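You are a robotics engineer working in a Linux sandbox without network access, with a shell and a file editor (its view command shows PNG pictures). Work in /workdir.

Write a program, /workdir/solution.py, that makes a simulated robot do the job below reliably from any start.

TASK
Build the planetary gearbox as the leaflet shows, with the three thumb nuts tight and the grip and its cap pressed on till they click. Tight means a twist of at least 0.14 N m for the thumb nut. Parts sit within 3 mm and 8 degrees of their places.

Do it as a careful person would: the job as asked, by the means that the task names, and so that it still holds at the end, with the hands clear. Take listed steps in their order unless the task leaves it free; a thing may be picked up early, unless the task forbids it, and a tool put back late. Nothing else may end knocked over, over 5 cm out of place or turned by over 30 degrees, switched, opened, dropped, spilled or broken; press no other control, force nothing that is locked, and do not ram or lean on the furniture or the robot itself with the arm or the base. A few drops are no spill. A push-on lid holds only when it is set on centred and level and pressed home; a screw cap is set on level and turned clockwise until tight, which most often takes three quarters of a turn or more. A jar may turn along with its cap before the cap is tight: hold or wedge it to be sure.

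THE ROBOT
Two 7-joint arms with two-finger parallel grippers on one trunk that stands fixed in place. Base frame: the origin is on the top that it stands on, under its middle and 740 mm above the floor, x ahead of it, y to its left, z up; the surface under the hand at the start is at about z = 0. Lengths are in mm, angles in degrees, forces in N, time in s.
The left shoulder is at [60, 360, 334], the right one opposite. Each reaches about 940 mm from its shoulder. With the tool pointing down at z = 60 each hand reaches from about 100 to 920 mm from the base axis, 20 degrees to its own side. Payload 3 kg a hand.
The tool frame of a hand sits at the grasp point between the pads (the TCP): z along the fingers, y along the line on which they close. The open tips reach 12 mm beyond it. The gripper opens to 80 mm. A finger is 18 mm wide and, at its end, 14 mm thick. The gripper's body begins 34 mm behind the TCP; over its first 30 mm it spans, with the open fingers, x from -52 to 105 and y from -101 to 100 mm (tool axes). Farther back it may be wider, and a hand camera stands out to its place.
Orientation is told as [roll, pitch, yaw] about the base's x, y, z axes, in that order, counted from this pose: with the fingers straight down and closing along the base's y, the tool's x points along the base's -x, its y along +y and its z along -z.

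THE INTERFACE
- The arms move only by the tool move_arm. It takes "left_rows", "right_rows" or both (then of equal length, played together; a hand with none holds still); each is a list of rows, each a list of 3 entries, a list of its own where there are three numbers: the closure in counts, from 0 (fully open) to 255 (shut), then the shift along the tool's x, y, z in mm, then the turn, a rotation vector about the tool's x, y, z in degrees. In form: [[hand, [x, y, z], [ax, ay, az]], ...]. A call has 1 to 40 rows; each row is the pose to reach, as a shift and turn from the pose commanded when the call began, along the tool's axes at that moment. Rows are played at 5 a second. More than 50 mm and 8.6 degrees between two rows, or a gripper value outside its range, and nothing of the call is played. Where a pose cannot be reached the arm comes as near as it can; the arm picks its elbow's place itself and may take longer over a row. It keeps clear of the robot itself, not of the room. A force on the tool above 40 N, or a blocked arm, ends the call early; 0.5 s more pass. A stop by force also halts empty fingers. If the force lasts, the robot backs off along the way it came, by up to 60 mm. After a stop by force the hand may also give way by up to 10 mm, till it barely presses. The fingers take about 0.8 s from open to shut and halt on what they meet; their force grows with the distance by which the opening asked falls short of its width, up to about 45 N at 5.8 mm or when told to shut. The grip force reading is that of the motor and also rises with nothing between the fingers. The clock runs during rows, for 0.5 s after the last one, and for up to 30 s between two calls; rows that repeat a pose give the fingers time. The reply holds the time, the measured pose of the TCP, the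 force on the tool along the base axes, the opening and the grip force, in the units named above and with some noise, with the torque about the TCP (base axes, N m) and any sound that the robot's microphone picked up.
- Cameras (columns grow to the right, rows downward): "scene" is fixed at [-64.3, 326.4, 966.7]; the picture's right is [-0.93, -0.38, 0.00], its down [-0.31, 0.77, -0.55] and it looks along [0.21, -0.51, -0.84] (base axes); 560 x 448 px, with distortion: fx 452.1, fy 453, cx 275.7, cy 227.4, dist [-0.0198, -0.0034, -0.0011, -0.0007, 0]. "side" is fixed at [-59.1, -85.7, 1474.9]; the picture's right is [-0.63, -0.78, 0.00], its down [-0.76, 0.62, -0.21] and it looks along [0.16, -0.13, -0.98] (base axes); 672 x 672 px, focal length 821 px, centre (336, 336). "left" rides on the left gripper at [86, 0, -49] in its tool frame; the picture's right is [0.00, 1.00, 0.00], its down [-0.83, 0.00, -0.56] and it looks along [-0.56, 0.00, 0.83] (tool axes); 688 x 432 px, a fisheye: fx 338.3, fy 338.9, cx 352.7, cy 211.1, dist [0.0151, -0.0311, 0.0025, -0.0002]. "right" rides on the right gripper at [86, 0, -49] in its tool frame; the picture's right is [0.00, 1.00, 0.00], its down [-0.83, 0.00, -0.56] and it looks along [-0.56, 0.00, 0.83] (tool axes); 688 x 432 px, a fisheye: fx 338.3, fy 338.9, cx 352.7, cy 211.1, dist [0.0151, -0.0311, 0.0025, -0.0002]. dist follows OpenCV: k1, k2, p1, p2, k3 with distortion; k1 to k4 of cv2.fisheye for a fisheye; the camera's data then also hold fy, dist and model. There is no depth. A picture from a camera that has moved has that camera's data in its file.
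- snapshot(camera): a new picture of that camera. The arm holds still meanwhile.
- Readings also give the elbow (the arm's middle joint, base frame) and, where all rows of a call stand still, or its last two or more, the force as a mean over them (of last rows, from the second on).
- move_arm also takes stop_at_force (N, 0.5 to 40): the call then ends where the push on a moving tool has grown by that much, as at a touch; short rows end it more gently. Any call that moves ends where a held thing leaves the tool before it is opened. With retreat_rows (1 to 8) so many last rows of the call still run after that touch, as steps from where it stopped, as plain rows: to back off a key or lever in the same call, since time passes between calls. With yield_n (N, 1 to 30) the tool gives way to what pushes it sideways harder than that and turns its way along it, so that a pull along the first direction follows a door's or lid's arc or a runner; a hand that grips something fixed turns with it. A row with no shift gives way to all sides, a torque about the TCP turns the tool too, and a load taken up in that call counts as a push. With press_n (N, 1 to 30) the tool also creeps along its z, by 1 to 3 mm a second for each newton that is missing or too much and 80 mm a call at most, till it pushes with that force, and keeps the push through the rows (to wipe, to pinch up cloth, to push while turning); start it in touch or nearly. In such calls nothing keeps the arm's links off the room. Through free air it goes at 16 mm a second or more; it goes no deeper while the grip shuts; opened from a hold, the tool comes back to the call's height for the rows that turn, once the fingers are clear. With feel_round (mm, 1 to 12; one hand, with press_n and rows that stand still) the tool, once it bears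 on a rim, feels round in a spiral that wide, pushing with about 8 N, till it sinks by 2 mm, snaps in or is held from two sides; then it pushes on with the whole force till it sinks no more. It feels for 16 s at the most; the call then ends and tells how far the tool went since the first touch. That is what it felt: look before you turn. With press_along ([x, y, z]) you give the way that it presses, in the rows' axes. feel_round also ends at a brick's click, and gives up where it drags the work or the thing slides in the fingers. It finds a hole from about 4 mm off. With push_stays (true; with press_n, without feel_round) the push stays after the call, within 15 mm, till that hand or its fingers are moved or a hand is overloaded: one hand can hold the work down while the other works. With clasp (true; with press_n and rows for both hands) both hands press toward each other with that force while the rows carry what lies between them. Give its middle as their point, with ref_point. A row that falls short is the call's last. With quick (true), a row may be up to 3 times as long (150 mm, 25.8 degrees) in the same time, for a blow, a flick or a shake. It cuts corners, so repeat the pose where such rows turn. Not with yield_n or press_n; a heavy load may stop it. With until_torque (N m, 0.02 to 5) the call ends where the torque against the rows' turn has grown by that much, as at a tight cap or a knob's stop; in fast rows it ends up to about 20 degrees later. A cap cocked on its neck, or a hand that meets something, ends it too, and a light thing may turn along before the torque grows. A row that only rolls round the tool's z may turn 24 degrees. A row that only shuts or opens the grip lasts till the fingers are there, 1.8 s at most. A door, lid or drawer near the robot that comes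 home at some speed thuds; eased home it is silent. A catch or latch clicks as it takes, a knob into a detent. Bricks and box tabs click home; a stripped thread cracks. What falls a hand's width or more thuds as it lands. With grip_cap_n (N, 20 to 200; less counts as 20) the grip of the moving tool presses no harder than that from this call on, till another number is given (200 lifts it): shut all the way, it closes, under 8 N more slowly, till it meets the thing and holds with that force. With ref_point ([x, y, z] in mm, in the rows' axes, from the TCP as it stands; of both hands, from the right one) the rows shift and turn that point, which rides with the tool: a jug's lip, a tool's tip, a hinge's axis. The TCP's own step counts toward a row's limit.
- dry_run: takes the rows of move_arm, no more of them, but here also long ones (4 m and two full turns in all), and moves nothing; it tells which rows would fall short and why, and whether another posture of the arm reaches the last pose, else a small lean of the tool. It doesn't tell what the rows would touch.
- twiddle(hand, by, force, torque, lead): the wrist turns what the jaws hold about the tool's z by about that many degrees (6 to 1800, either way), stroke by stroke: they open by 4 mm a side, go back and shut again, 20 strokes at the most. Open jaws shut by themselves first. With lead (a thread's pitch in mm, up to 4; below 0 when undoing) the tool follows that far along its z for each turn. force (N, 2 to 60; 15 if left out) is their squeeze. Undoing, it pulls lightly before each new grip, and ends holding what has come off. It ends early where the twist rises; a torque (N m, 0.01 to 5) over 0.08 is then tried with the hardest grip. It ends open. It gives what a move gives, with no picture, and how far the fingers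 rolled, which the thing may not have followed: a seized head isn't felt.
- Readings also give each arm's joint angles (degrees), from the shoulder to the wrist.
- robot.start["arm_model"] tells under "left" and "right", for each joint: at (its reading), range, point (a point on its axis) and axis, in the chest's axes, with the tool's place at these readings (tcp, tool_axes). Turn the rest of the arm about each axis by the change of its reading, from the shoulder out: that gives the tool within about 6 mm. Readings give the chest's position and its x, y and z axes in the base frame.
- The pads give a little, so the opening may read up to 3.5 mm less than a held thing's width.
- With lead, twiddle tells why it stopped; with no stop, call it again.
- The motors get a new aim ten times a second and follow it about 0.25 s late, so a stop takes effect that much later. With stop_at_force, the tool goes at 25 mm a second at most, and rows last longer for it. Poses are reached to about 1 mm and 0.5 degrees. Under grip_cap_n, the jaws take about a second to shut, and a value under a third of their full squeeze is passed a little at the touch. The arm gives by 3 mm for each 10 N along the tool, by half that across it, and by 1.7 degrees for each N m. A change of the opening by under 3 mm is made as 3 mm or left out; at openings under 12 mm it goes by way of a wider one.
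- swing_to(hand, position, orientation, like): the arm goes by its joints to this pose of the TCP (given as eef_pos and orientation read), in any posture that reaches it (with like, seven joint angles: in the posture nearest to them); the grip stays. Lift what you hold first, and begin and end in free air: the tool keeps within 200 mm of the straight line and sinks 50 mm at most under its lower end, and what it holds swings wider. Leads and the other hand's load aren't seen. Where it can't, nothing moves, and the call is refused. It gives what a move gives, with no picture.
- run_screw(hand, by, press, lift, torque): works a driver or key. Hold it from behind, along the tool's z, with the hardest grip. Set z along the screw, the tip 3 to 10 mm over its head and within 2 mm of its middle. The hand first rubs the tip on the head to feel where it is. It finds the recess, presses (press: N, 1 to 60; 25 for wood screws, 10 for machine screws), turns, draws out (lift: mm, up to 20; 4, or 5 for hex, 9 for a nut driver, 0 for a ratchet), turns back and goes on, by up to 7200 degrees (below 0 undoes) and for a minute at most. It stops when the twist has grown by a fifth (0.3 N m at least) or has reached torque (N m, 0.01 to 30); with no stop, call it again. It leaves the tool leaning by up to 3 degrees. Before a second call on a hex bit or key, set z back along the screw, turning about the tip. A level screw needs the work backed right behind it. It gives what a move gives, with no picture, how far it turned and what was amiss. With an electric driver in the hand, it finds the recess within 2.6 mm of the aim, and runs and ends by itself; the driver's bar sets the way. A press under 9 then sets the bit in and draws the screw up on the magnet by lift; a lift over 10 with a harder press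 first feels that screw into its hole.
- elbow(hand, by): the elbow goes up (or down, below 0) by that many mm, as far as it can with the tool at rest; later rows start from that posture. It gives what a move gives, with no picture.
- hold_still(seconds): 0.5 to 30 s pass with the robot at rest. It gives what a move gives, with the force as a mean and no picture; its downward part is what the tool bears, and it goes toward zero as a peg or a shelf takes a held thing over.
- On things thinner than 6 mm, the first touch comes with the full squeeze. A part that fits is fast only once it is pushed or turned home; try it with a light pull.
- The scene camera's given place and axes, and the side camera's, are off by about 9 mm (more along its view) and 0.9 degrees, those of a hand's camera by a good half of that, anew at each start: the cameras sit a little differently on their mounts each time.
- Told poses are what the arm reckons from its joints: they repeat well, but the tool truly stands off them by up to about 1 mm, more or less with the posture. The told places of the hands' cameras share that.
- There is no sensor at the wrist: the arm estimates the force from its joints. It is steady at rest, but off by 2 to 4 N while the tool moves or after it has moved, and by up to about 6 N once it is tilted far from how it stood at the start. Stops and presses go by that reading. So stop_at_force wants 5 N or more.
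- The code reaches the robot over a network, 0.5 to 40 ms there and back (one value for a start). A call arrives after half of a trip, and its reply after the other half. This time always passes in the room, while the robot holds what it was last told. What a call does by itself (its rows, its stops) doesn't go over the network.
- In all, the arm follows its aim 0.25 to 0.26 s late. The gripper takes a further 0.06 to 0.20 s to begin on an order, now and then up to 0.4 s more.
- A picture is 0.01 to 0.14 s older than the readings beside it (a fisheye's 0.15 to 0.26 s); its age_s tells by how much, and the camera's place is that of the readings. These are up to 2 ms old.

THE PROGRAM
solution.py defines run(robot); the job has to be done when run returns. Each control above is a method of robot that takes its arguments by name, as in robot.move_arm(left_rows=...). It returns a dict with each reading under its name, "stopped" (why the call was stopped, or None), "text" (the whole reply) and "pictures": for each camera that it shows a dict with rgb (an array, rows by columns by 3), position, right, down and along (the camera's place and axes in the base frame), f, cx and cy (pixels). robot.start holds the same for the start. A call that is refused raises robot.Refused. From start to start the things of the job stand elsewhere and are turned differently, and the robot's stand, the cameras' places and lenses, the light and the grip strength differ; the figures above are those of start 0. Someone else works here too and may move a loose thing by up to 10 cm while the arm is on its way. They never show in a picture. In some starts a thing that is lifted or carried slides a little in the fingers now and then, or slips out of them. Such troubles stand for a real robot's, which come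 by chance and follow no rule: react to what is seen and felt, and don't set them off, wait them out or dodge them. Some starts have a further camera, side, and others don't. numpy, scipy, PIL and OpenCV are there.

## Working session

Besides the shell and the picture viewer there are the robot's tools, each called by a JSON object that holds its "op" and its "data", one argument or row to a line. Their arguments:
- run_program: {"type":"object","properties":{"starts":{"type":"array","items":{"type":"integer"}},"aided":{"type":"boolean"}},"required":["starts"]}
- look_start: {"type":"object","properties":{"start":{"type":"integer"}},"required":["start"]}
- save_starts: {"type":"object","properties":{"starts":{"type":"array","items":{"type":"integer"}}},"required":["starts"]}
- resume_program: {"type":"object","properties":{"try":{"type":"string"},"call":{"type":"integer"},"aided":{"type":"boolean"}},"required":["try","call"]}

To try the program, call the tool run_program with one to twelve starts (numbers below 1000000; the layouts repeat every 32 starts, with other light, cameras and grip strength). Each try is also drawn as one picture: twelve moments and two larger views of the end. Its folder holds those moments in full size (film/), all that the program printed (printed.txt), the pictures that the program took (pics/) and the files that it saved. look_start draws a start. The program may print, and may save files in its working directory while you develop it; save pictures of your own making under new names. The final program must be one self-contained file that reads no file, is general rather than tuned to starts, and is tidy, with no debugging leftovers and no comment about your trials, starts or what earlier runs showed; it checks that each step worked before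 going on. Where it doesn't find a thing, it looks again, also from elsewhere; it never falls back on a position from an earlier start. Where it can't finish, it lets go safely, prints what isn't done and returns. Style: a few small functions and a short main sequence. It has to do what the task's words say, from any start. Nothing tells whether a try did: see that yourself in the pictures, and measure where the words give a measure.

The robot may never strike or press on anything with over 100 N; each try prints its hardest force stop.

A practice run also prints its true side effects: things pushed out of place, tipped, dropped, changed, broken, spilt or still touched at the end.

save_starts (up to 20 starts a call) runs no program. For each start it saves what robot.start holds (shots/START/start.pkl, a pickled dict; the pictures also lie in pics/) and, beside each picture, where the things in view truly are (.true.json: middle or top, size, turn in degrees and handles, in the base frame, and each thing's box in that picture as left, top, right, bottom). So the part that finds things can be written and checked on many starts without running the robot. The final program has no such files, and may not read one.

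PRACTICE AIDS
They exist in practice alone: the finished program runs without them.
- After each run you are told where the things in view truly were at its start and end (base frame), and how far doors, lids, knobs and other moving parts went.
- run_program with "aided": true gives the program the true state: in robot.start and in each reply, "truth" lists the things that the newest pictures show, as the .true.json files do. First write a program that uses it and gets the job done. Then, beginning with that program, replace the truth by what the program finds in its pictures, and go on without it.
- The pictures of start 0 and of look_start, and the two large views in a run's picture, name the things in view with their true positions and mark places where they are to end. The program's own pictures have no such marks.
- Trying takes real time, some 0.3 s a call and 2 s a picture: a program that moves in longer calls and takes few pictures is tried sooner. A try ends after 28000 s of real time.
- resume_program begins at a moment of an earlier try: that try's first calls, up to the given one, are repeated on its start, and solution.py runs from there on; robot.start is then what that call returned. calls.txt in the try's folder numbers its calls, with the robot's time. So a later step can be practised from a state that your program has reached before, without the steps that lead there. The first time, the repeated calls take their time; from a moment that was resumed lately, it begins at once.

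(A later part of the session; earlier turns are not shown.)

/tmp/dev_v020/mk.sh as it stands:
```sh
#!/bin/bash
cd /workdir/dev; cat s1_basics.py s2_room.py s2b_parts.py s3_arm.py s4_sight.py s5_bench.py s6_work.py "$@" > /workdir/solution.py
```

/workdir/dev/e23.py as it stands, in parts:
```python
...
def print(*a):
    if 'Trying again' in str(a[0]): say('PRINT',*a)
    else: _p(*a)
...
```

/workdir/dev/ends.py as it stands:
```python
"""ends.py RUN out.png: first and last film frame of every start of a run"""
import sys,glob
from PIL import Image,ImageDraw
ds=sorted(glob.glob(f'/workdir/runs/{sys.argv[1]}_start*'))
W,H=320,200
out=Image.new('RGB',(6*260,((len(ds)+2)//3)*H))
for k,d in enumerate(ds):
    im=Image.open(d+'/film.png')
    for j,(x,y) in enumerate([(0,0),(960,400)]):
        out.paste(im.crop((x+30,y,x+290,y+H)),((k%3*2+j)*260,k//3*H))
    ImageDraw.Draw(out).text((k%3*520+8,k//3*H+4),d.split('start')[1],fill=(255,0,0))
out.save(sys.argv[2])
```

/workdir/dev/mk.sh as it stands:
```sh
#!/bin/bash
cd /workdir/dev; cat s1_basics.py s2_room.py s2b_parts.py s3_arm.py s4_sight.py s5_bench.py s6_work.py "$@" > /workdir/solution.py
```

View /tmp/e.png

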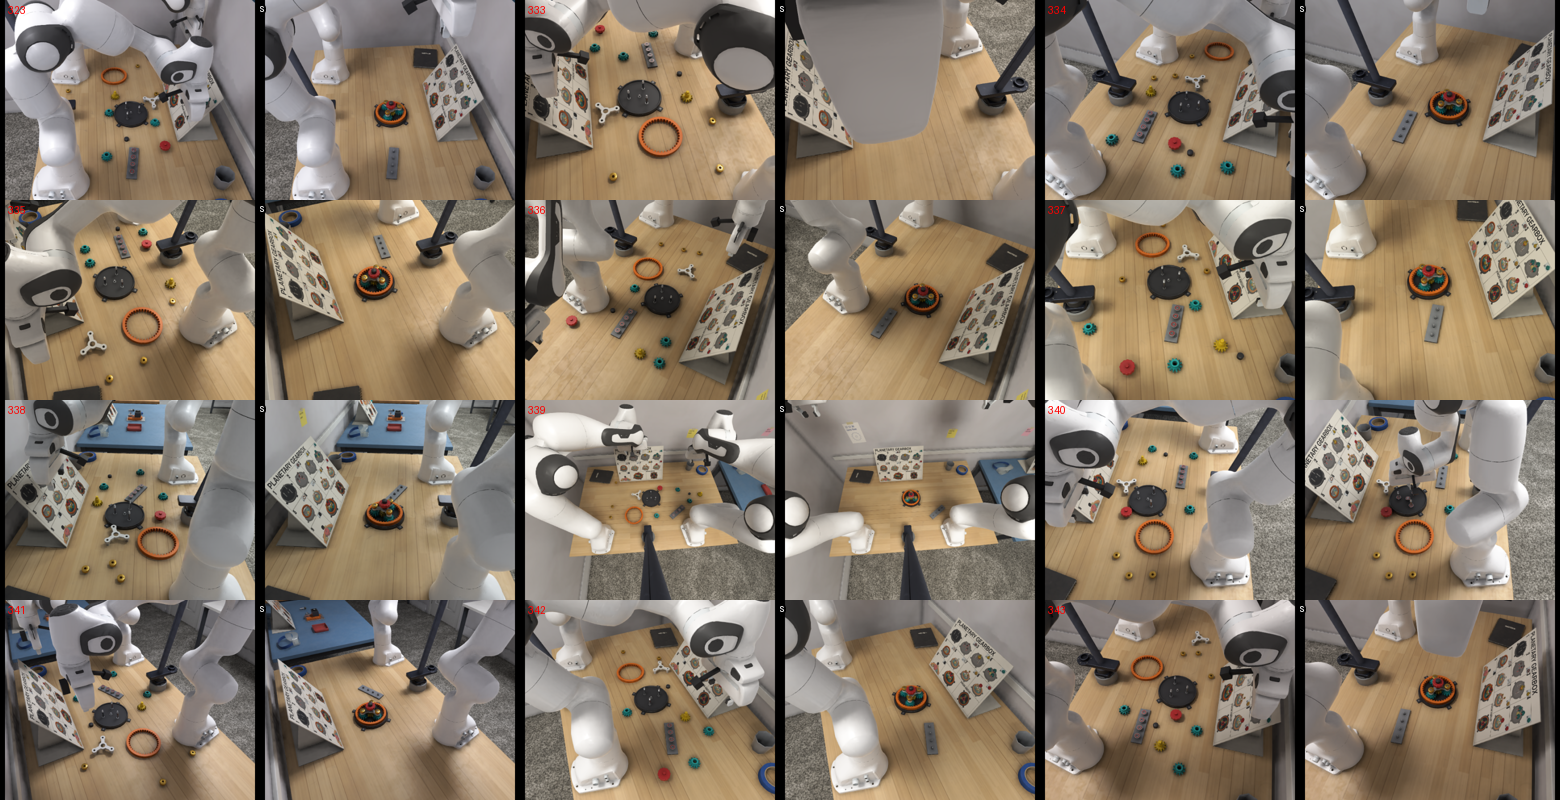

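{"op": "run_program", "data": {
  "starts": [340,344,345,346,347,348,349,350,351,352,353,354]
}}

```text
start 340: the program ran to its end; ended at 1294 s after 742 calls; force stops 1, the hardest at 40 N; side effects: none; picture: runs/042_start340/film.png
truly, at the start (base frame, mm): skate bearing middle [202.0, -19.0, 19.0], turned -92.0 degrees; skate bearing middle [201.0, -55.0, 19.0], turned -92.0 degrees; skate bearing middle [200.0, -91.0, 19.0], turned -92.0 degrees; skate bearing middle [198.0, -127.0, 19.0], turned -92.0 degrees; sun gear middle [412.0, -147.0, 23.0], turned 37.0 degrees; planet gear middle [380.0, -253.0, 12.0], turned -170.0 degrees; planet gear middle [149.0, 127.0, 12.0], turned -157.0 degrees; planet gear middle [152.0, -228.0, 12.0], turned 72.0 degrees; ring gear middle [280.0, 279.0, 8.0], turned -95.0 degrees; three-armed bridge middle [446.0, 27.0, 13.0], turned 132.0 degrees; thumb nut middle [411.0, 382.0, 7.0], turned 179.0 degrees; thumb nut middle [262.0, 439.0, 7.0], turned 138.0 degrees; thumb nut middle [346.0, 453.0, 7.0], turned 123.0 degrees; hand grip middle [417.0, 187.0, 18.0], turned 100.0 degrees; centre cap middle [302.0, -221.0, 8.0], turned 130.0 degrees; gearbox leaflet middle [643.0, 38.0, 133.0], turned -90.0 degrees
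truly, at the end (base frame, mm): skate bearing middle [340.0, 100.0, 18.0], turned -93.0 degrees; skate bearing middle [382.0, 100.0, 18.0], turned -101.0 degrees; skate bearing middle [319.0, 64.0, 18.0], turned -109.0 degrees; skate bearing middle [319.0, 136.0, 18.0], turned -62.0 degrees; sun gear middle [340.0, 100.0, 36.0], turned 90.0 degrees; planet gear middle [382.0, 100.0, 26.0], turned -121.0 degrees; planet gear middle [319.0, 136.0, 26.0], turned -119.0 degrees; planet gear middle [319.0, 63.0, 26.0], turned 30.0 degrees; ring gear middle [340.0, 100.0, 20.0], turned -120.0 degrees; three-armed bridge middle [335.0, 91.0, 34.0], turned 150.0 degrees; thumb nut middle [382.0, 100.0, 54.0], turned 133.0 degrees; thumb nut middle [319.0, 64.0, 54.0], turned 167.0 degrees; thumb nut middle [319.0, 136.0, 54.0], turned -159.0 degrees; hand grip middle [340.0, 100.0, 65.0], turned 60.0 degrees; centre cap middle [340.0, 100.0, 83.0], turned 146.0 degrees
Trying again, since stopped in row 26 (left hand): the arm was blocked (arm near the robot's body); the commanded pose is now the measured one.
Trying again, since stopped in row 2 (left hand): the arm was blocked (arm near the robot's body); the commanded pose is now the measured one.
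Trying again, since stopped in row 2 (left hand): the arm was blocked (arm near the robot's body); the commanded pose is now the measured one.
Trying again, since stopped in row 3 (left hand): the arm was blocked (arm near the robot's body); the commanded pose is now the measured one.
Trying again, since stopped in row 2 (left hand): the arm was blocked (arm near the robot's body); the commanded pose is now the measured one.
Trying again, since stopped in row 2 (left hand): the arm was blocked (arm near the robot's body); the commanded pose is now the measured one.
Trying again, since stopped in row 3 (left hand): the arm was blocked (arm near the robot's body); the commanded pose is now the measured one.
Trying again, since stopped in row 1 (left hand): the arm was blocked (arm near the robot's body); the commanded pose is now the measured one.
Trying again, since stopped in row 4 (left hand): the arm was blocked (arm near the robot's body); the commanded pose is now the measured one.
Trying again, since stopped in row 2 (left hand): the arm was blocked (arm near the robot's body); the commanded pose is now the measured one.
Trying again, since stopped in row 2 (left hand): the arm was blocked (arm near the robot's body); the commanded pose is now the measured one.
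Trying again, since stopped (left hand): the arm was blocked (arm near the robot's body); the commanded pose is now the measured one.
Trying again, since stopped (left hand): the arm was blocked (arm near the robot's body); the commanded pose is now the measured one.
Trying again, since stopped in row 2 (left hand): the arm was blocked (arm near the robot's body); the commanded pose is now the measured one.
The gearbox is built.

start 344: the program ran to its end; ended at 1267 s after 685 calls; force stops 0; side effects: none; picture: runs/042_start344/film.png
truly, at the start (base frame, mm): skate bearing middle [117.0, -157.0, 19.0], turned -58.0 degrees; skate bearing middle [137.0, -187.0, 19.0], turned -58.0 degrees; skate bearing middle [156.0, -218.0, 19.0], turned -58.0 degrees; skate bearing middle [175.0, -248.0, 19.0], turned -58.0 degrees; sun gear middle [159.0, -73.0, 23.0], turned -105.0 degrees; planet gear middle [483.0, -11.0, 12.0], turned -175.0 degrees; planet gear middle [344.0, -121.0, 12.0], turned -105.0 degrees; planet gear middle [538.0, -378.0, 12.0], turned 95.0 degrees; ring gear middle [240.0, 240.0, 8.0], turned 121.0 degrees; three-armed bridge middle [436.0, 103.0, 13.0], turned 86.0 degrees; thumb nut middle [551.0, 326.0, 7.0], turned 24.0 degrees; thumb nut middle [397.0, 354.0, 7.0], turned 131.0 degrees; thumb nut middle [431.0, 205.0, 7.0], turned 162.0 degrees; hand grip middle [479.0, -280.0, 18.0], turned 41.0 degrees; centre cap middle [343.0, -220.0, 8.0], turned 98.0 degrees; gearbox leaflet middle [631.0, 7.0, 133.0], turned -87.0 degrees
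truly, at the end (base frame, mm): skate bearing middle [340.0, 0.0, 18.0], turned -29.0 degrees; skate bearing middle [382.0, 0.0, 18.0], turned -13.0 degrees; skate bearing middle [319.0, 37.0, 18.0], turned -12.0 degrees; skate bearing middle [319.0, -36.0, 18.0], turned -36.0 degrees; sun gear middle [340.0, 0.0, 36.0], turned -90.0 degrees; planet gear middle [319.0, 36.0, 26.0], turned 152.0 degrees; planet gear middle [382.0, 0.0, 26.0], turned -60.0 degrees; planet gear middle [319.0, -36.0, 26.0], turned 150.0 degrees; ring gear middle [340.0, -1.0, 20.0], turned 100.0 degrees; three-armed bridge middle [335.0, -9.0, 34.0], turned 150.0 degrees; thumb nut middle [319.0, -36.0, 54.0], turned -23.0 degrees; thumb nut middle [319.0, 36.0, 54.0], turned 130.0 degrees; thumb nut middle [382.0, 0.0, 54.0], turned 147.0 degrees; hand grip middle [340.0, 0.0, 65.0], turned 30.0 degrees; centre cap middle [340.0, 0.0, 83.0], turned 113.0 degrees
The gearbox is built.

start 345: the program ran to its end; ended at 1254 s after 709 calls; force stops 0; side effects: none; picture: runs/042_start345/film.png
truly, at the start (base frame, mm): skate bearing middle [252.0, -200.0, 19.0], turned -59.0 degrees; skate bearing middle [270.0, -231.0, 19.0], turned -59.0 degrees; skate bearing middle [288.0, -262.0, 19.0], turned -59.0 degrees; skate bearing middle [307.0, -293.0, 19.0], turned -59.0 degrees; sun gear middle [479.0, -188.0, 23.0], turned -7.0 degrees; planet gear middle [463.0, -55.0, 12.0], turned -109.0 degrees; planet gear middle [186.0, 24.0, 12.0], turned 169.0 degrees; planet gear middle [176.0, -52.0, 12.0], turned -150.0 degrees; ring gear middle [233.0, 179.0, 8.0], turned 126.0 degrees; three-armed bridge middle [467.0, 81.0, 13.0], turned 7.0 degrees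; thumb nut middle [501.0, 182.0, 7.0], turned 8.0 degrees; thumb nut middle [212.0, 324.0, 7.0], turned -30.0 degrees; thumb nut middle [431.0, 350.0, 7.0], turned -109.0 degrees; hand grip middle [404.0, -163.0, 18.0], turned -118.0 degrees; centre cap middle [360.0, -368.0, 8.0], turned 92.0 degrees; gearbox leaflet middle [634.0, 0.0, 133.0], turned -90.0 degrees
truly, at the end (base frame, mm): skate bearing middle [319.0, -36.0, 18.0], turned -40.0 degrees; skate bearing middle [340.0, 0.0, 18.0], turned -74.0 degrees; skate bearing middle [382.0, 0.0, 18.0], turned -37.0 degrees; skate bearing middle [319.0, 36.0, 18.0], turned -45.0 degrees; sun gear middle [340.0, 0.0, 36.0], turned -30.0 degrees; planet gear middle [382.0, 0.0, 26.0], turned -91.0 degrees; planet gear middle [319.0, -36.0, 26.0], turned 120.0 degrees; planet gear middle [319.0, 36.0, 26.0], turned -117.0 degrees; ring gear middle [339.0, -1.0, 20.0], turned 100.0 degrees; three-armed bridge middle [335.0, 9.0, 34.0], turned 30.0 degrees; thumb nut middle [319.0, 36.0, 54.0], turned -32.0 degrees; thumb nut middle [319.0, -36.0, 54.0], turned -30.0 degrees; thumb nut middle [382.0, 0.0, 54.0], turned -153.0 degrees; hand grip middle [340.0, 0.0, 65.0], turned -60.0 degrees; centre cap middle [340.0, 0.0, 83.0], turned 107.0 degrees
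Trying again, since the bearing has left the fingers.
Trying again, since stopped in row 4 (right hand): the held thing left the tool; the commanded pose is now the measured one.
The gearbox is built.

start 346: the program ran to its end; ended at 1187 s after 653 calls; force stops 0; side effects: none; picture: runs/042_start346/film.png
truly, at the start (base frame, mm): skate bearing middle [311.0, -147.0, 19.0], turned -104.0 degrees; skate bearing middle [302.0, -182.0, 19.0], turned -104.0 degrees; skate bearing middle [293.0, -217.0, 19.0], turned -104.0 degrees; skate bearing middle [285.0, -252.0, 19.0], turned -104.0 degrees; sun gear middle [386.0, -104.0, 23.0], turned 143.0 degrees; planet gear middle [472.0, 96.0, 12.0], turned -151.0 degrees; planet gear middle [191.0, -247.0, 12.0], turned 170.0 degrees; planet gear middle [86.0, -13.0, 12.0], turned -5.0 degrees; ring gear middle [311.0, 228.0, 8.0], turned 89.0 degrees; three-armed bridge middle [465.0, 292.0, 13.0], turned -10.0 degrees; thumb nut middle [386.0, 101.0, 7.0], turned 41.0 degrees; thumb nut middle [331.0, 435.0, 7.0], turned 67.0 degrees; thumb nut middle [105.0, 156.0, 7.0], turned 57.0 degrees; hand grip middle [70.0, -81.0, 18.0], turned -92.0 degrees; centre cap middle [460.0, -189.0, 8.0], turned -22.0 degrees; gearbox leaflet middle [621.0, 16.0, 133.0], turned -90.0 degrees
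truly, at the end (base frame, mm): skate bearing middle [340.0, 0.0, 18.0], turned -104.0 degrees; skate bearing middle [382.0, 0.0, 18.0], turned -77.0 degrees; skate bearing middle [319.0, 36.0, 18.0], turned -89.0 degrees; skate bearing middle [319.0, -36.0, 18.0], turned -104.0 degrees; sun gear middle [341.0, 0.0, 36.0], turned 150.0 degrees; planet gear middle [382.0, 0.0, 26.0], turned -149.0 degrees; planet gear middle [319.0, 36.0, 26.0], turned -150.0 degrees; planet gear middle [320.0, -36.0, 26.0], turned 0.0 degrees; ring gear middle [340.0, 0.0, 20.0], turned 150.0 degrees; three-armed bridge middle [351.0, 0.0, 34.0], turned -90.0 degrees; thumb nut middle [382.0, 0.0, 54.0], turned 93.0 degrees; thumb nut middle [319.0, -36.0, 54.0], turned 128.0 degrees; thumb nut middle [319.0, 36.0, 54.0], turned 30.0 degrees; hand grip middle [341.0, 0.0, 65.0], turned 90.0 degrees; centre cap middle [341.0, 0.0, 83.0], turned -37.0 degrees
The gearbox is built.

start 347: the program ran to its end; ended at 1121 s after 607 calls; force stops 0; side effects: none; picture: runs/042_start347/film.png
truly, at the start (base frame, mm): skate bearing middle [279.0, -121.0, 19.0], turned -98.0 degrees; skate bearing middle [274.0, -156.0, 19.0], turned -98.0 degrees; skate bearing middle [270.0, -192.0, 19.0], turned -98.0 degrees; skate bearing middle [265.0, -228.0, 19.0], turned -98.0 degrees; sun gear middle [183.0, 169.0, 23.0], turned 63.0 degrees; planet gear middle [399.0, 101.0, 12.0], turned 129.0 degrees; planet gear middle [53.0, -153.0, 12.0], turned -130.0 degrees; planet gear middle [372.0, -238.0, 12.0], turned 18.0 degrees; ring gear middle [236.0, 370.0, 8.0], turned 175.0 degrees; three-armed bridge middle [408.0, 237.0, 13.0], turned 122.0 degrees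; thumb nut middle [154.0, 41.0, 7.0], turned -75.0 degrees; thumb nut middle [379.0, 346.0, 7.0], turned 49.0 degrees; thumb nut middle [437.0, 380.0, 7.0], turned -150.0 degrees; hand grip middle [450.0, -142.0, 18.0], turned -84.0 degrees; centre cap middle [134.0, -155.0, 8.0], turned 112.0 degrees; gearbox leaflet middle [586.0, 149.0, 133.0], turned -91.0 degrees
truly, at the end (base frame, mm): skate bearing middle [290.0, 50.0, 18.0], turned -83.0 degrees; skate bearing middle [332.0, 50.0, 18.0], turned -67.0 degrees; skate bearing middle [269.0, 87.0, 18.0], turned -66.0 degrees; skate bearing middle [269.0, 14.0, 18.0], turned -102.0 degrees; sun gear middle [290.0, 50.0, 36.0], turned 60.0 degrees; planet gear middle [332.0, 50.0, 26.0], turned 89.0 degrees; planet gear middle [269.0, 14.0, 26.0], turned -150.0 degrees; planet gear middle [269.0, 86.0, 26.0], turned 122.0 degrees; ring gear middle [290.0, 50.0, 20.0], turned 150.0 degrees; three-armed bridge middle [285.0, 40.0, 34.0], turned 150.0 degrees; thumb nut middle [332.0, 50.0, 54.0], turned -90.0 degrees; thumb nut middle [269.0, 86.0, 54.0], turned 51.0 degrees; thumb nut middle [269.0, 14.0, 54.0], turned 134.0 degrees; hand grip middle [290.0, 50.0, 65.0], turned -60.0 degrees; centre cap middle [290.0, 50.0, 83.0], turned 141.0 degrees
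The gearbox is built.

start 348: the program ran to its end; ended at 1183 s after 637 calls; force stops 0; side effects: none; picture: runs/042_start348/film.png
truly, at the start (base frame, mm): skate bearing middle [342.0, -125.0, 19.0], turned -115.0 degrees; skate bearing middle [327.0, -158.0, 19.0], turned -115.0 degrees; skate bearing middle [312.0, -190.0, 19.0], turned -115.0 degrees; skate bearing middle [297.0, -223.0, 19.0], turned -115.0 degrees; sun gear middle [469.0, -131.0, 23.0], turned -131.0 degrees; planet gear middle [223.0, -184.0, 12.0], turned 4.0 degrees; planet gear middle [99.0, -76.0, 12.0], turned -116.0 degrees; planet gear middle [305.0, -395.0, 12.0], turned -80.0 degrees; ring gear middle [189.0, 181.0, 8.0], turned 58.0 degrees; three-armed bridge middle [386.0, 147.0, 13.0], turned -108.0 degrees; thumb nut middle [335.0, 384.0, 7.0], turned -123.0 degrees; thumb nut middle [375.0, 325.0, 7.0], turned -137.0 degrees; thumb nut middle [441.0, -10.0, 7.0], turned 36.0 degrees; hand grip middle [209.0, -85.0, 18.0], turned 31.0 degrees; centre cap middle [436.0, -279.0, 8.0], turned 68.0 degrees; gearbox leaflet middle [627.0, 26.0, 133.0], turned -87.0 degrees
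truly, at the end (base frame, mm): skate bearing middle [340.0, 0.0, 18.0], turned -100.0 degrees; skate bearing middle [382.0, 0.0, 18.0], turned -84.0 degrees; skate bearing middle [319.0, 36.0, 18.0], turned -101.0 degrees; skate bearing middle [319.0, -37.0, 18.0], turned -115.0 degrees; sun gear middle [340.0, 0.0, 36.0], turned -150.0 degrees; planet gear middle [382.0, 0.0, 26.0], turned 60.0 degrees; planet gear middle [319.0, -37.0, 26.0], turned -30.0 degrees; planet gear middle [319.0, 36.0, 26.0], turned -60.0 degrees; ring gear middle [340.0, 0.0, 20.0], turned 30.0 degrees; three-armed bridge middle [351.0, 0.0, 34.0], turned -90.0 degrees; thumb nut middle [319.0, 36.0, 54.0], turned -122.0 degrees; thumb nut middle [382.0, 0.0, 54.0], turned -152.0 degrees; thumb nut middle [319.0, -36.0, 54.0], turned 79.0 degrees; hand grip middle [340.0, 0.0, 65.0], turned 90.0 degrees; centre cap middle [340.0, 0.0, 83.0], turned 82.0 degrees
Trying again, since the ring gear is not between the fingers.
The gearbox is built.

start 349: the program ran to its end; ended at 1277 s after 711 calls; force stops 0; side effects: none; picture: runs/042_start349/film.png
truly, at the start (base frame, mm): skate bearing middle [300.0, -113.0, 19.0], turned -85.0 degrees; skate bearing middle [303.0, -149.0, 19.0], turned -85.0 degrees; skate bearing middle [306.0, -185.0, 19.0], turned -85.0 degrees; skate bearing middle [309.0, -221.0, 19.0], turned -85.0 degrees; sun gear middle [187.0, -33.0, 23.0], turned 5.0 degrees; planet gear middle [433.0, -256.0, 12.0], turned 162.0 degrees; planet gear middle [98.0, -227.0, 12.0], turned -48.0 degrees; planet gear middle [94.0, -51.0, 12.0], turned -50.0 degrees; ring gear middle [261.0, 281.0, 8.0], turned 174.0 degrees; three-armed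 bridge middle [444.0, 154.0, 13.0], turned 125.0 degrees; thumb nut middle [221.0, 71.0, 7.0], turned -52.0 degrees; thumb nut middle [364.0, 484.0, 7.0], turned 48.0 degrees; thumb nut middle [336.0, 119.0, 7.0], turned 17.0 degrees; hand grip middle [347.0, -345.0, 18.0], turned 144.0 degrees; centre cap middle [408.0, -110.0, 8.0], turned 22.0 degrees; gearbox leaflet middle [631.0, 17.0, 133.0], turned -89.0 degrees
truly, at the end (base frame, mm): skate bearing middle [340.0, 0.0, 18.0], turned -85.0 degrees; skate bearing middle [382.0, 0.0, 18.0], turned -56.0 degrees; skate bearing middle [319.0, 36.0, 18.0], turned -70.0 degrees; skate bearing middle [319.0, -36.0, 18.0], turned -83.0 degrees; sun gear middle [340.0, 0.0, 36.0], turned 0.0 degrees; planet gear middle [382.0, 0.0, 26.0], turned -151.0 degrees; planet gear middle [319.0, -36.0, 26.0], turned -30.0 degrees; planet gear middle [319.0, 36.0, 26.0], turned -89.0 degrees; ring gear middle [339.0, -1.0, 20.0], turned 140.0 degrees; three-armed bridge middle [335.0, -10.0, 34.0], turned 150.0 degrees; thumb nut middle [319.0, 36.0, 54.0], turned -38.0 degrees; thumb nut middle [319.0, -36.0, 54.0], turned -39.0 degrees; thumb nut middle [382.0, 0.0, 54.0], turned 3.0 degrees; hand grip middle [340.0, 0.0, 65.0], turned 150.0 degrees; centre cap middle [340.0, 0.0, 83.0], turned 52.0 degrees
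Trying again, since the fingers met something beside the ring gear.
The gearbox is built.

start 350: the program ran to its end; ended at 1266 s after 685 calls; force stops 0; side effects: none; picture: runs/042_start350/film.png
truly, at the start (base frame, mm): skate bearing middle [190.0, -138.0, 19.0], turned -78.0 degrees; skate bearing middle [197.0, -173.0, 19.0], turned -78.0 degrees; skate bearing middle [205.0, -208.0, 19.0], turned -78.0 degrees; skate bearing middle [212.0, -243.0, 19.0], turned -78.0 degrees; sun gear middle [230.0, -322.0, 23.0], turned 27.0 degrees; planet gear middle [400.0, -253.0, 12.0], turned -76.0 degrees; planet gear middle [432.0, -405.0, 12.0], turned -64.0 degrees; planet gear middle [296.0, -559.0, 12.0], turned -11.0 degrees; ring gear middle [315.0, 133.0, 8.0], turned -173.0 degrees; three-armed bridge middle [479.0, 162.0, 13.0], turned 18.0 degrees; thumb nut middle [251.0, 289.0, 7.0], turned 165.0 degrees; thumb nut middle [277.0, 15.0, 7.0], turned 151.0 degrees; thumb nut middle [131.0, 238.0, 7.0], turned -74.0 degrees; hand grip middle [433.0, -330.0, 18.0], turned -13.0 degrees; centre cap middle [330.0, -375.0, 8.0], turned 95.0 degrees; gearbox leaflet middle [646.0, -123.0, 133.0], turned -90.0 degrees
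truly, at the end (base frame, mm): skate bearing middle [340.0, -100.0, 18.0], turned -63.0 degrees; skate bearing middle [382.0, -100.0, 18.0], turned -48.0 degrees; skate bearing middle [319.0, -63.0, 18.0], turned -48.0 degrees; skate bearing middle [319.0, -136.0, 18.0], turned -48.0 degrees; sun gear middle [340.0, -100.0, 36.0], turned 120.0 degrees; planet gear middle [382.0, -100.0, 26.0], turned -30.0 degrees; planet gear middle [319.0, -63.0, 26.0], turned 60.0 degrees; planet gear middle [319.0, -136.0, 26.0], turned -90.0 degrees; ring gear middle [341.0, -100.0, 20.0], turned -170.0 degrees; three-armed bridge middle [335.0, -91.0, 34.0], turned 30.0 degrees; thumb nut middle [319.0, -64.0, 54.0], turned 121.0 degrees; thumb nut middle [382.0, -100.0, 54.0], turned 137.0 degrees; thumb nut middle [319.0, -136.0, 54.0], turned -43.0 degrees; hand grip middle [340.0, -100.0, 65.0], turned 61.0 degrees; centre cap middle [340.0, -100.0, 83.0], turned 110.0 degrees
Trying again, since the ring gear has tipped in the fingers.
The gearbox is built.

start 351: the program ran to its end; ended at 1387 s after 786 calls; force stops 1, the hardest at 40 N; side effects: none; picture: runs/042_start351/film.png
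truly, at the start (base frame, mm): skate bearing middle [219.0, -217.0, 19.0], turned -92.0 degrees; skate bearing middle [218.0, -253.0, 19.0], turned -92.0 degrees; skate bearing middle [216.0, -289.0, 19.0], turned -92.0 degrees; skate bearing middle [215.0, -325.0, 19.0], turned -92.0 degrees; sun gear middle [314.0, -159.0, 23.0], turned -161.0 degrees; planet gear middle [117.0, -108.0, 12.0], turned -107.0 degrees; planet gear middle [299.0, -254.0, 12.0], turned 117.0 degrees; planet gear middle [275.0, -437.0, 12.0], turned -38.0 degrees; ring gear middle [252.0, 179.0, 8.0], turned 71.0 degrees; three-armed bridge middle [311.0, 439.0, 13.0], turned -7.0 degrees; thumb nut middle [277.0, 313.0, 7.0], turned 51.0 degrees; thumb nut middle [119.0, 239.0, 7.0], turned 123.0 degrees; thumb nut middle [453.0, 235.0, 7.0], turned -100.0 degrees; hand grip middle [433.0, -39.0, 18.0], turned 89.0 degrees; gearbox leaflet middle [582.0, 6.0, 133.0], turned -91.0 degrees; printed pot middle [610.0, -470.0, 35.0], turned -90.0 degrees
truly, at the end (base frame, mm): skate bearing middle [290.0, -50.0, 18.0], turned -61.0 degrees; skate bearing middle [332.0, -50.0, 18.0], turned -16.0 degrees; skate bearing middle [269.0, -14.0, 18.0], turned -35.0 degrees; skate bearing middle [269.0, -86.0, 18.0], turned -18.0 degrees; sun gear middle [290.0, -50.0, 36.0], turned -150.0 degrees; planet gear middle [333.0, -50.0, 26.0], turned -29.0 degrees; planet gear middle [269.0, -14.0, 26.0], turned 120.0 degrees; planet gear middle [269.0, -86.0, 26.0], turned -91.0 degrees; ring gear middle [290.0, -49.0, 20.0], turned 160.0 degrees; three-armed bridge middle [301.0, -50.0, 34.0], turned -90.0 degrees; thumb nut middle [269.0, -14.0, 54.0], turned 26.0 degrees; thumb nut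 middle [269.0, -86.0, 54.0], turned 139.0 degrees; thumb nut middle [332.0, -50.0, 54.0], turned -118.0 degrees; hand grip middle [290.0, -50.0, 65.0], turned 90.0 degrees; centre cap middle [290.0, -50.0, 83.0], turned 80.0 degrees
The gearbox is built.

start 352: the program ran to its end; ended at 1547 s after 872 calls; force stops 0; side effects: none; picture: runs/042_start352/film.png
truly, at the start (base frame, mm): skate bearing middle [340.0, -405.0, 19.0], turned -126.0 degrees; skate bearing middle [319.0, -434.0, 19.0], turned -126.0 degrees; skate bearing middle [298.0, -463.0, 19.0], turned -126.0 degrees; skate bearing middle [277.0, -493.0, 19.0], turned -126.0 degrees; sun gear middle [433.0, -442.0, 23.0], turned -86.0 degrees; planet gear middle [158.0, -186.0, 12.0], turned -99.0 degrees; planet gear middle [128.0, -560.0, 12.0], turned 65.0 degrees; planet gear middle [468.0, -115.0, 12.0], turned -98.0 degrees; ring gear middle [284.0, -42.0, 8.0], turned -90.0 degrees; three-armed bridge middle [464.0, 55.0, 13.0], turned 149.0 degrees; thumb nut middle [211.0, 238.0, 7.0], turned -95.0 degrees; thumb nut middle [104.0, -109.0, 7.0], turned 113.0 degrees; thumb nut middle [141.0, 5.0, 7.0], turned 150.0 degrees; hand grip middle [445.0, -580.0, 18.0], turned -3.0 degrees; centre cap middle [484.0, -221.0, 8.0], turned -61.0 degrees; gearbox leaflet middle [641.0, -93.0, 133.0], turned -91.0 degrees
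truly, at the end (base frame, mm): skate bearing middle [340.0, -200.0, 18.0], turned -96.0 degrees; skate bearing middle [382.0, -200.0, 18.0], turned 68.0 degrees; skate bearing middle [319.0, -164.0, 18.0], turned -103.0 degrees; skate bearing middle [319.0, -236.0, 18.0], turned -103.0 degrees; sun gear middle [340.0, -200.0, 36.0], turned 0.0 degrees; planet gear middle [319.0, -163.0, 26.0], turned -90.0 degrees; planet gear middle [319.0, -236.0, 26.0], turned 118.0 degrees; planet gear middle [382.0, -200.0, 26.0], turned -120.0 degrees; ring gear middle [340.0, -200.0, 20.0], turned -100.0 degrees; three-armed bridge middle [335.0, -209.0, 34.0], turned 150.0 degrees; thumb nut middle [319.0, -236.0, 54.0], turned -171.0 degrees; thumb nut middle [382.0, -200.0, 54.0], turned 175.0 degrees; thumb nut middle [319.0, -164.0, 54.0], turned -147.0 degrees; hand grip middle [340.0, -200.0, 65.0], turned 90.0 degrees; centre cap middle [340.0, -200.0, 83.0], turned -77.0 degrees
Trying again, since the thumb nut is not between the fingers.
The gearbox is built.

start 353: the program ran to its end; ended at 1103 s after 595 calls; force stops 0; side effects: none; picture: runs/042_start353/film.png
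truly, at the start (base frame, mm): skate bearing middle [185.0, -51.0, 19.0], turned -125.0 degrees; skate bearing middle [164.0, -81.0, 19.0], turned -125.0 degrees; skate bearing middle [144.0, -110.0, 19.0], turned -125.0 degrees; skate bearing middle [124.0, -140.0, 19.0], turned -125.0 degrees; sun gear middle [336.0, -268.0, 23.0], turned 82.0 degrees; planet gear middle [464.0, 4.0, 12.0], turned -47.0 degrees; planet gear middle [347.0, -384.0, 12.0], turned -139.0 degrees; planet gear middle [470.0, -350.0, 12.0], turned 174.0 degrees; ring gear middle [323.0, 229.0, 8.0], turned 49.0 degrees; three-armed bridge middle [135.0, 92.0, 13.0], turned -9.0 degrees; thumb nut middle [485.0, 130.0, 7.0], turned -146.0 degrees; thumb nut middle [473.0, 356.0, 7.0], turned -136.0 degrees; thumb nut middle [409.0, 394.0, 7.0], turned 26.0 degrees; hand grip middle [468.0, -102.0, 18.0], turned -134.0 degrees; centre cap middle [220.0, -281.0, 8.0], turned -9.0 degrees; gearbox leaflet middle [628.0, 30.0, 133.0], turned -93.0 degrees
truly, at the end (base frame, mm): skate bearing middle [340.0, 0.0, 18.0], turned -95.0 degrees; skate bearing middle [382.0, 0.0, 18.0], turned -79.0 degrees; skate bearing middle [319.0, 36.0, 18.0], turned -95.0 degrees; skate bearing middle [319.0, -36.0, 18.0], turned -108.0 degrees; sun gear middle [340.0, 0.0, 36.0], turned 90.0 degrees; planet gear middle [382.0, 0.0, 26.0], turned -30.0 degrees; planet gear middle [319.0, 36.0, 26.0], turned -122.0 degrees; planet gear middle [318.0, -37.0, 26.0], turned -150.0 degrees; ring gear middle [341.0, 1.0, 20.0], turned 29.0 degrees; three-armed bridge middle [351.0, 0.0, 34.0], turned -90.0 degrees; thumb nut middle [382.0, 0.0, 54.0], turned -131.0 degrees; thumb nut middle [319.0, 36.0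, 54.0], turned -176.0 degrees; thumb nut middle [319.0, -36.0, 54.0], turned -36.0 degrees; hand grip middle [340.0, 0.0, 65.0], turned -120.0 degrees; centre cap middle [340.0, 0.0, 83.0], turned 50.0 degrees
The gearbox is built.

start 354: the program ran to its end; ended at 1116 s after 596 calls; force stops 0; side effects: none; picture: runs/042_start354/film.png
truly, at the start (base frame, mm): skate bearing middle [158.0, -91.0, 19.0], turned -56.0 degrees; skate bearing middle [178.0, -120.0, 19.0], turned -56.0 degrees; skate bearing middle [198.0, -150.0, 19.0], turned -56.0 degrees; skate bearing middle [219.0, -180.0, 19.0], turned -56.0 degrees; sun gear middle [419.0, 34.0, 23.0], turned -88.0 degrees; planet gear middle [382.0, -237.0, 12.0], turned -83.0 degrees; planet gear middle [272.0, -317.0, 12.0], turned -53.0 degrees; planet gear middle [439.0, 191.0, 12.0], turned 152.0 degrees; ring gear middle [251.0, 303.0, 8.0], turned -33.0 degrees; three-armed bridge middle [132.0, 66.0, 13.0], turned -43.0 degrees; thumb nut middle [324.0, 460.0, 7.0], turned -37.0 degrees; thumb nut middle [412.0, 254.0, 7.0], turned -89.0 degrees; thumb nut middle [435.0, 95.0, 7.0], turned 173.0 degrees; hand grip middle [354.0, -96.0, 18.0], turned -155.0 degrees; centre cap middle [459.0, -43.0, 8.0], turned 170.0 degrees; gearbox leaflet middle [593.0, 83.0, 133.0], turned -91.0 degrees
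truly, at the end (base frame, mm): skate bearing middle [332.0, 50.0, 18.0], turned -27.0 degrees; skate bearing middle [269.0, 86.0, 18.0], turned -26.0 degrees; skate bearing middle [269.0, 14.0, 18.0], turned -56.0 degrees; skate bearing middle [290.0, 50.0, 18.0], turned -49.0 degrees; sun gear middle [290.0, 50.0, 36.0], turned -120.0 degrees; planet gear middle [269.0, 86.0, 26.0], turned -60.0 degrees; planet gear middle [269.0, 14.0, 26.0], turned -120.0 degrees; planet gear middle [332.0, 49.0, 26.0], turned 150.0 degrees; ring gear middle [290.0, 50.0, 20.0], turned -60.0 degrees; three-armed bridge middle [285.0, 41.0, 34.0], turned 150.0 degrees; thumb nut middle [269.0, 14.0, 54.0], turned 3.0 degrees; thumb nut middle [269.0, 86.0, 54.0], turned -90.0 degrees; thumb nut middle [332.0, 50.0, 54.0], turned -168.0 degrees; hand grip middle [290.0, 50.0, 65.0], turned -150.0 degrees; centre cap middle [290.0, 50.0, 83.0], turned 140.0 degrees
The gearbox is built.
```

```bash
cd /workdir; cd dev; python3 ends.py 042 /tmp/e.png; cd ..; awk '{print $4}' runs/042_start340/calls.txt | head -3; python3 - <<'E'
L=[l.split() for l in open('/workdir/runs/042_start340/calls.txt')]
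c={'move_arm':'m','swing_to':'S','dry_run':'d','hold_still':'h','snapshot':'P','twiddle':'T'}
for i in range(0,len(L),50): print(L[i][0],L[i][1],''.join(c.get(x[-1],'?') for x in L[i:i+50]))
E
ls runs/042_start340/pics | head -200 | tr '\n' ' '
```

```text
move_arm
swing_to
move_arm
1 1.0 mSmSSdhPSdhPSdhPSdhPSdhPSdhPSdhPSdhPSdhPSSSSdhPSSS
51 50.2 dhPSdhPSdhPSSdhPSdhPSdhPSdhPSdhPSdhPSdhPSdhPSdhPSS
101 93.6 SdhPSdhPSdhPSSdhPmSSdhPdmmhPmhPmmSSSdhPmmmmmSdhPmS
151 155.1 dhPdmmhPmhPmmSdhPmmmmmSdhPmSSSSdhPdmmhPmhPmmSSSdhP
201 206.1 mmmmmSdhPmSdhPdmmhPmhPmmSdhPmmmmmSdhPmSdhPdmmhPmhP
251 258.7 mSSSdhPmmmmmSdhPmSdhPdmmhPmhPmSdhPmmmmmSdhPmSSSSdh
301 313.6 PdmmhPmhPmSdhPmmmmmSdhPmSSSdhPdmmhPmhPmSdhPmmmmSSS
351 376.8 dhPSdhPSSdhPSSSdhPmSdhPdmmhPmhPmSdhPmmmmmSdhPmSSSd
401 437.4 hPdmmhPmhPmhPSdhPmmmmmSdhPmSdhPdmmhPmhPmhPSSSdhPmm
451 487.3 mmmSdhPmSSSSdhPdmmhPmhPmSdhPmmmmmSdhPmmTmTmTmSSdhP
501 689.6 mSSSdhPdmmhPmhPmSSSdhPmmmmmSSdhPmmTmTmTmSSdhPmSSSd
551 906.5 hPdmmhPmhPmSdmdmdmdmdmdmdmdmdmdmdmSSdmdmdmdhPmmmmS
601 1005.1 dhPSdhPSSdhPSSSdhPmSSdhPdmmhPmhPmSSSdhPmmmmmSdhPmm
651 1123.3 TmTmTmSSdhPmSSdhPdmmhPmhPmSSSdhPmmmmmSdhPmmmmmSdhP
701 1261.9 dmmhPmhPmSdhPmmmmmSdhPmmmmSS
000_left.json 000_left.png 000_right.json 000_right.png 000_scene.json 000_scene.png 000_side.json 000_side.png 009_right.json 009_right.png 014_right.json 014_right.png 018_right.json 018_right.png 023_right.json 023_right.png 027_right.json 027_right.png 032_right.json 032_right.png 036_right.json 036_right.png 041_right.json 041_right.png 045_right.json 045_right.png 054_right.json 054_right.png 062_right.json 062_right.png 066_right.json 066_right.png 071_right.json 071_right.png 077_left.json 077_left.png 081_left.json 081_left.png 086_left.json 086_left.png 090_left.json 090_left.png 095_left.json 095_left.png 099_left.json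 099_left.png 104_left.json 104_left.png 108_left.json 108_left.png 113_left.json 113_left.png 120_left.json 120_left.png 125_left.json 125_left.png 129_left.json 129_left.png 135_right.json 135_right.png 142_right.json 142_right.png 148_right.json 148_right.png 151_right.json 151_right.png 160_right.json 160_right.png 170_right.json 170_right.png 176_right.json 176_right.png 181_right.json 181_right.png 185_right.json 185_right.png 191_right.json 191_right.png 201_right.json 201_right.png 210_left.json 210_left.png 216_left.json 216_left.png 219_left.json 219_left.png 228_left.json 228_left.png 238_left.json 238_left.png 243_left.json 243_left.png 248_left.json 248_left.png 252_left.json 252_left.png 258_left.json 258_left.png 268_left.json 268_left.png 273_left.json 273_left.png 279_left.json 279_left.png 282_left.json 282_left.png 289_left.json 289_left.png 299_left.json 299_left.png 304_left.json 304_left.png 310_left.json 310_left.png 313_left.json 313_left.png 318_left.json 318_left.png 328_left.json 328_left.png 337_right.json 337_right.png 342_right.json 342_right.png 345_right.json 345_right.png 350_right.json 350_right.png 360_right.json 360_right.png 367_right.json 367_right.png 373_right.json 373_right.png 376_right.json 376_right.png 381_right.json 381_right.png 392_left.json 392_left.png 396_left.json 396_left.png 401_left.json 401_left.png 408_left.json 408_left.png 413_left.json 413_left.png 418_left.json 418_left.png 421_left.json 421_left.png 427_left.json 427_left.png 436_left.json 436_left.png 444_right.json 444_right.png 449_right.json 449_right.png 452_right.json 452_right.png 455_right.json 455_right.png 459_right.json 459_right.png 469_right.json 469_right.png 474_right.json 474_right.png 479_right.json 479_right.png 482_right.json 482_right.png 485_right.json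 485_right.png 492_right.json 492_right.png 501_right.json 501_right.png 509_left.json 509_left.png 515_left.json 515_left.png 518_left.json 518_left.png 523_left.json 523_left.png 532_left.json 532_left.png 547_left.json 547_left.png 555_left.json 555_left.png 560_left.json 560_left.png 563_left.json 563_left.png 570_left.json 570_left.png 
```

View /tmp/e.png

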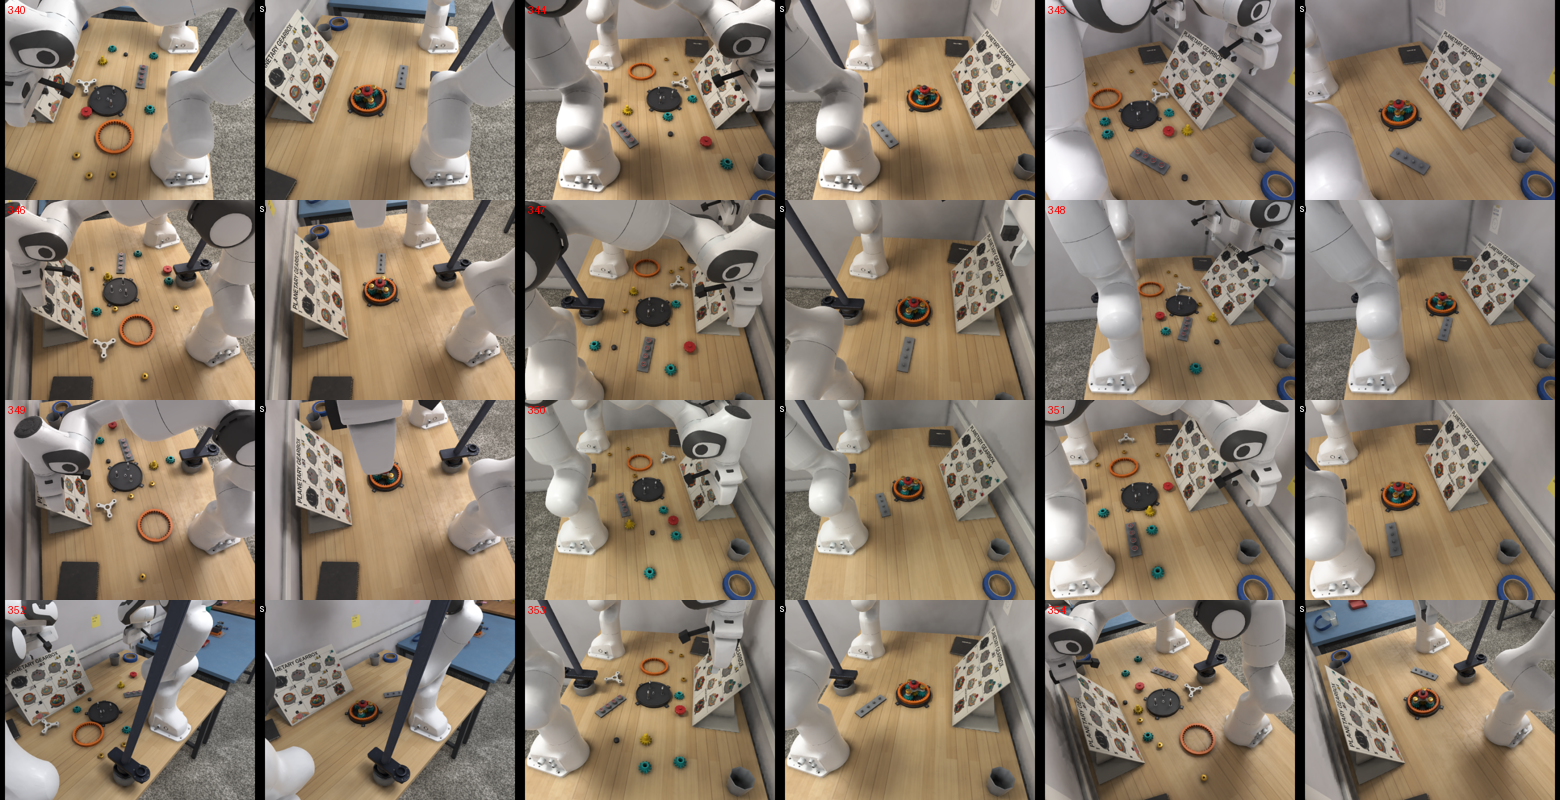

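```bash
cd /workdir/dev; cat > e24.py <<'E'

def run(robot):
    r=robot.start
    print('TEXT',r['text'][:900].replace('\n',' | '))
    pickle.dump({k:v for k,v in r.items() if k!='pictures'},open('r.pkl','wb'))
print=_print
E
./mk.sh devlib.py e24.py; sed -n 555,592p ../runs/042_start340/calls.txt | tr '\n' ';'
```

```text
555 910.1 s move_arm;556 911.1 s hold_still;557 911.1 s snapshot;558 912.5 s move_arm;559 913.5 s hold_still;560 913.5 s snapshot;561 915.1 s move_arm;562 917.7 s swing_to;563 917.7 s dry_run;564 923.4 s move_arm;565 926.1 s dry_run;566 926.9 s move_arm;567 930.5 s dry_run;568 931.3 s move_arm;569 933.6 s dry_run;570 934.6 s move_arm;571 937.7 s dry_run;572 938.4 s move_arm;573 941.3 s dry_run;574 942.1 s move_arm;575 945.1 s dry_run;576 946.0 s move_arm;577 948.6 s dry_run;578 949.2 s move_arm;579 952.2 s dry_run;580 953.3 s move_arm;581 956.2 s dry_run;582 957.0 s move_arm;583 960.3 s dry_run;584 961.1 s move_arm;585 964.9 s swing_to;586 968.8 s swing_to;587 971.3 s dry_run;588 972.0 s move_arm;589 974.4 s dry_run;590 982.9 s move_arm;591 982.9 s dry_run;592 991.4 s move_arm;
```

{"op": "resume_program", "data": {
  "try": "042_start340",
  "call": 567
}}

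```text
start 340: the program ran to its end; ended at 924 s after 0 calls; force stops 1, the hardest at 40 N; side effects: gearbox nut is still touched; picture: runs/043_start340/film.png
truly, at the start (base frame, mm): skate bearing middle [202.0, -19.0, 19.0], turned -92.0 degrees; skate bearing middle [201.0, -55.0, 19.0], turned -92.0 degrees; skate bearing middle [200.0, -91.0, 19.0], turned -92.0 degrees; skate bearing middle [198.0, -127.0, 19.0], turned -92.0 degrees; sun gear middle [412.0, -147.0, 23.0], turned 37.0 degrees; planet gear middle [380.0, -253.0, 12.0], turned -170.0 degrees; planet gear middle [149.0, 127.0, 12.0], turned -157.0 degrees; planet gear middle [152.0, -228.0, 12.0], turned 72.0 degrees; ring gear middle [280.0, 279.0, 8.0], turned -95.0 degrees; three-armed bridge middle [446.0, 27.0, 13.0], turned 132.0 degrees; thumb nut middle [411.0, 382.0, 7.0], turned 179.0 degrees; thumb nut middle [262.0, 439.0, 7.0], turned 138.0 degrees; thumb nut middle [346.0, 453.0, 7.0], turned 123.0 degrees; hand grip middle [417.0, 187.0, 18.0], turned 100.0 degrees; centre cap middle [302.0, -221.0, 8.0], turned 130.0 degrees; gearbox leaflet middle [643.0, 38.0, 133.0], turned -90.0 degrees
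truly, at the end (base frame, mm): skate bearing middle [340.0, 100.0, 18.0], turned -93.0 degrees; skate bearing middle [382.0, 100.0, 18.0], turned -101.0 degrees; skate bearing middle [319.0, 64.0, 18.0], turned -109.0 degrees; skate bearing middle [319.0, 136.0, 18.0], turned -62.0 degrees; sun gear middle [340.0, 100.0, 36.0], turned 90.0 degrees; planet gear middle [382.0, 100.0, 26.0], turned -121.0 degrees; planet gear middle [319.0, 136.0, 26.0], turned -119.0 degrees; planet gear middle [319.0, 63.0, 26.0], turned 30.0 degrees; ring gear middle [340.0, 100.0, 20.0], turned -120.0 degrees; three-armed bridge middle [335.0, 91.0, 34.0], turned 150.0 degrees; thumb nut middle [382.0, 100.0, 54.0], turned 133.0 degrees; thumb nut middle [309.0, 318.0, 85.0], turned 147.0 degrees; thumb nut middle [319.0, 136.0, 54.0], turned -159.0 degrees; hand grip middle [417.0, 187.0, 18.0], turned 100.0 degrees; centre cap middle [302.0, -221.0, 8.0], turned 130.0 degrees; bearing holder middle [200.0, -73.0, 10.0], turned -92.0 degrees
TEXT every row is in reach
```

```bash
cd /workdir; cp dev/old/v042/solution.py solution.py
```

```text
(no output)
```

```bash
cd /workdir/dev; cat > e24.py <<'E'

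print=_print
def run(robot):
    r=robot.hold_still(seconds=0.5)
    for k in ('left_eef_pos','left_orientation','left_joint angles','left_elbow','right_joint angles','right_eef_pos'): print(k,r[k])
    pickle.dump({k:v for k,v in r.items() if k!='pictures'},open('r.pkl','wb'))
    for ax in range(3):
        for s in (-1,1):
            sh=[0,0,0];sh[ax]=40*s
            print(sh,robot.dry_run(left_rows=[[255,sh,[0,0,0]]])['text'][:200].replace('\n',' '))
E
./mk.sh devlib.py e24.py
```

```text
(no output)
```

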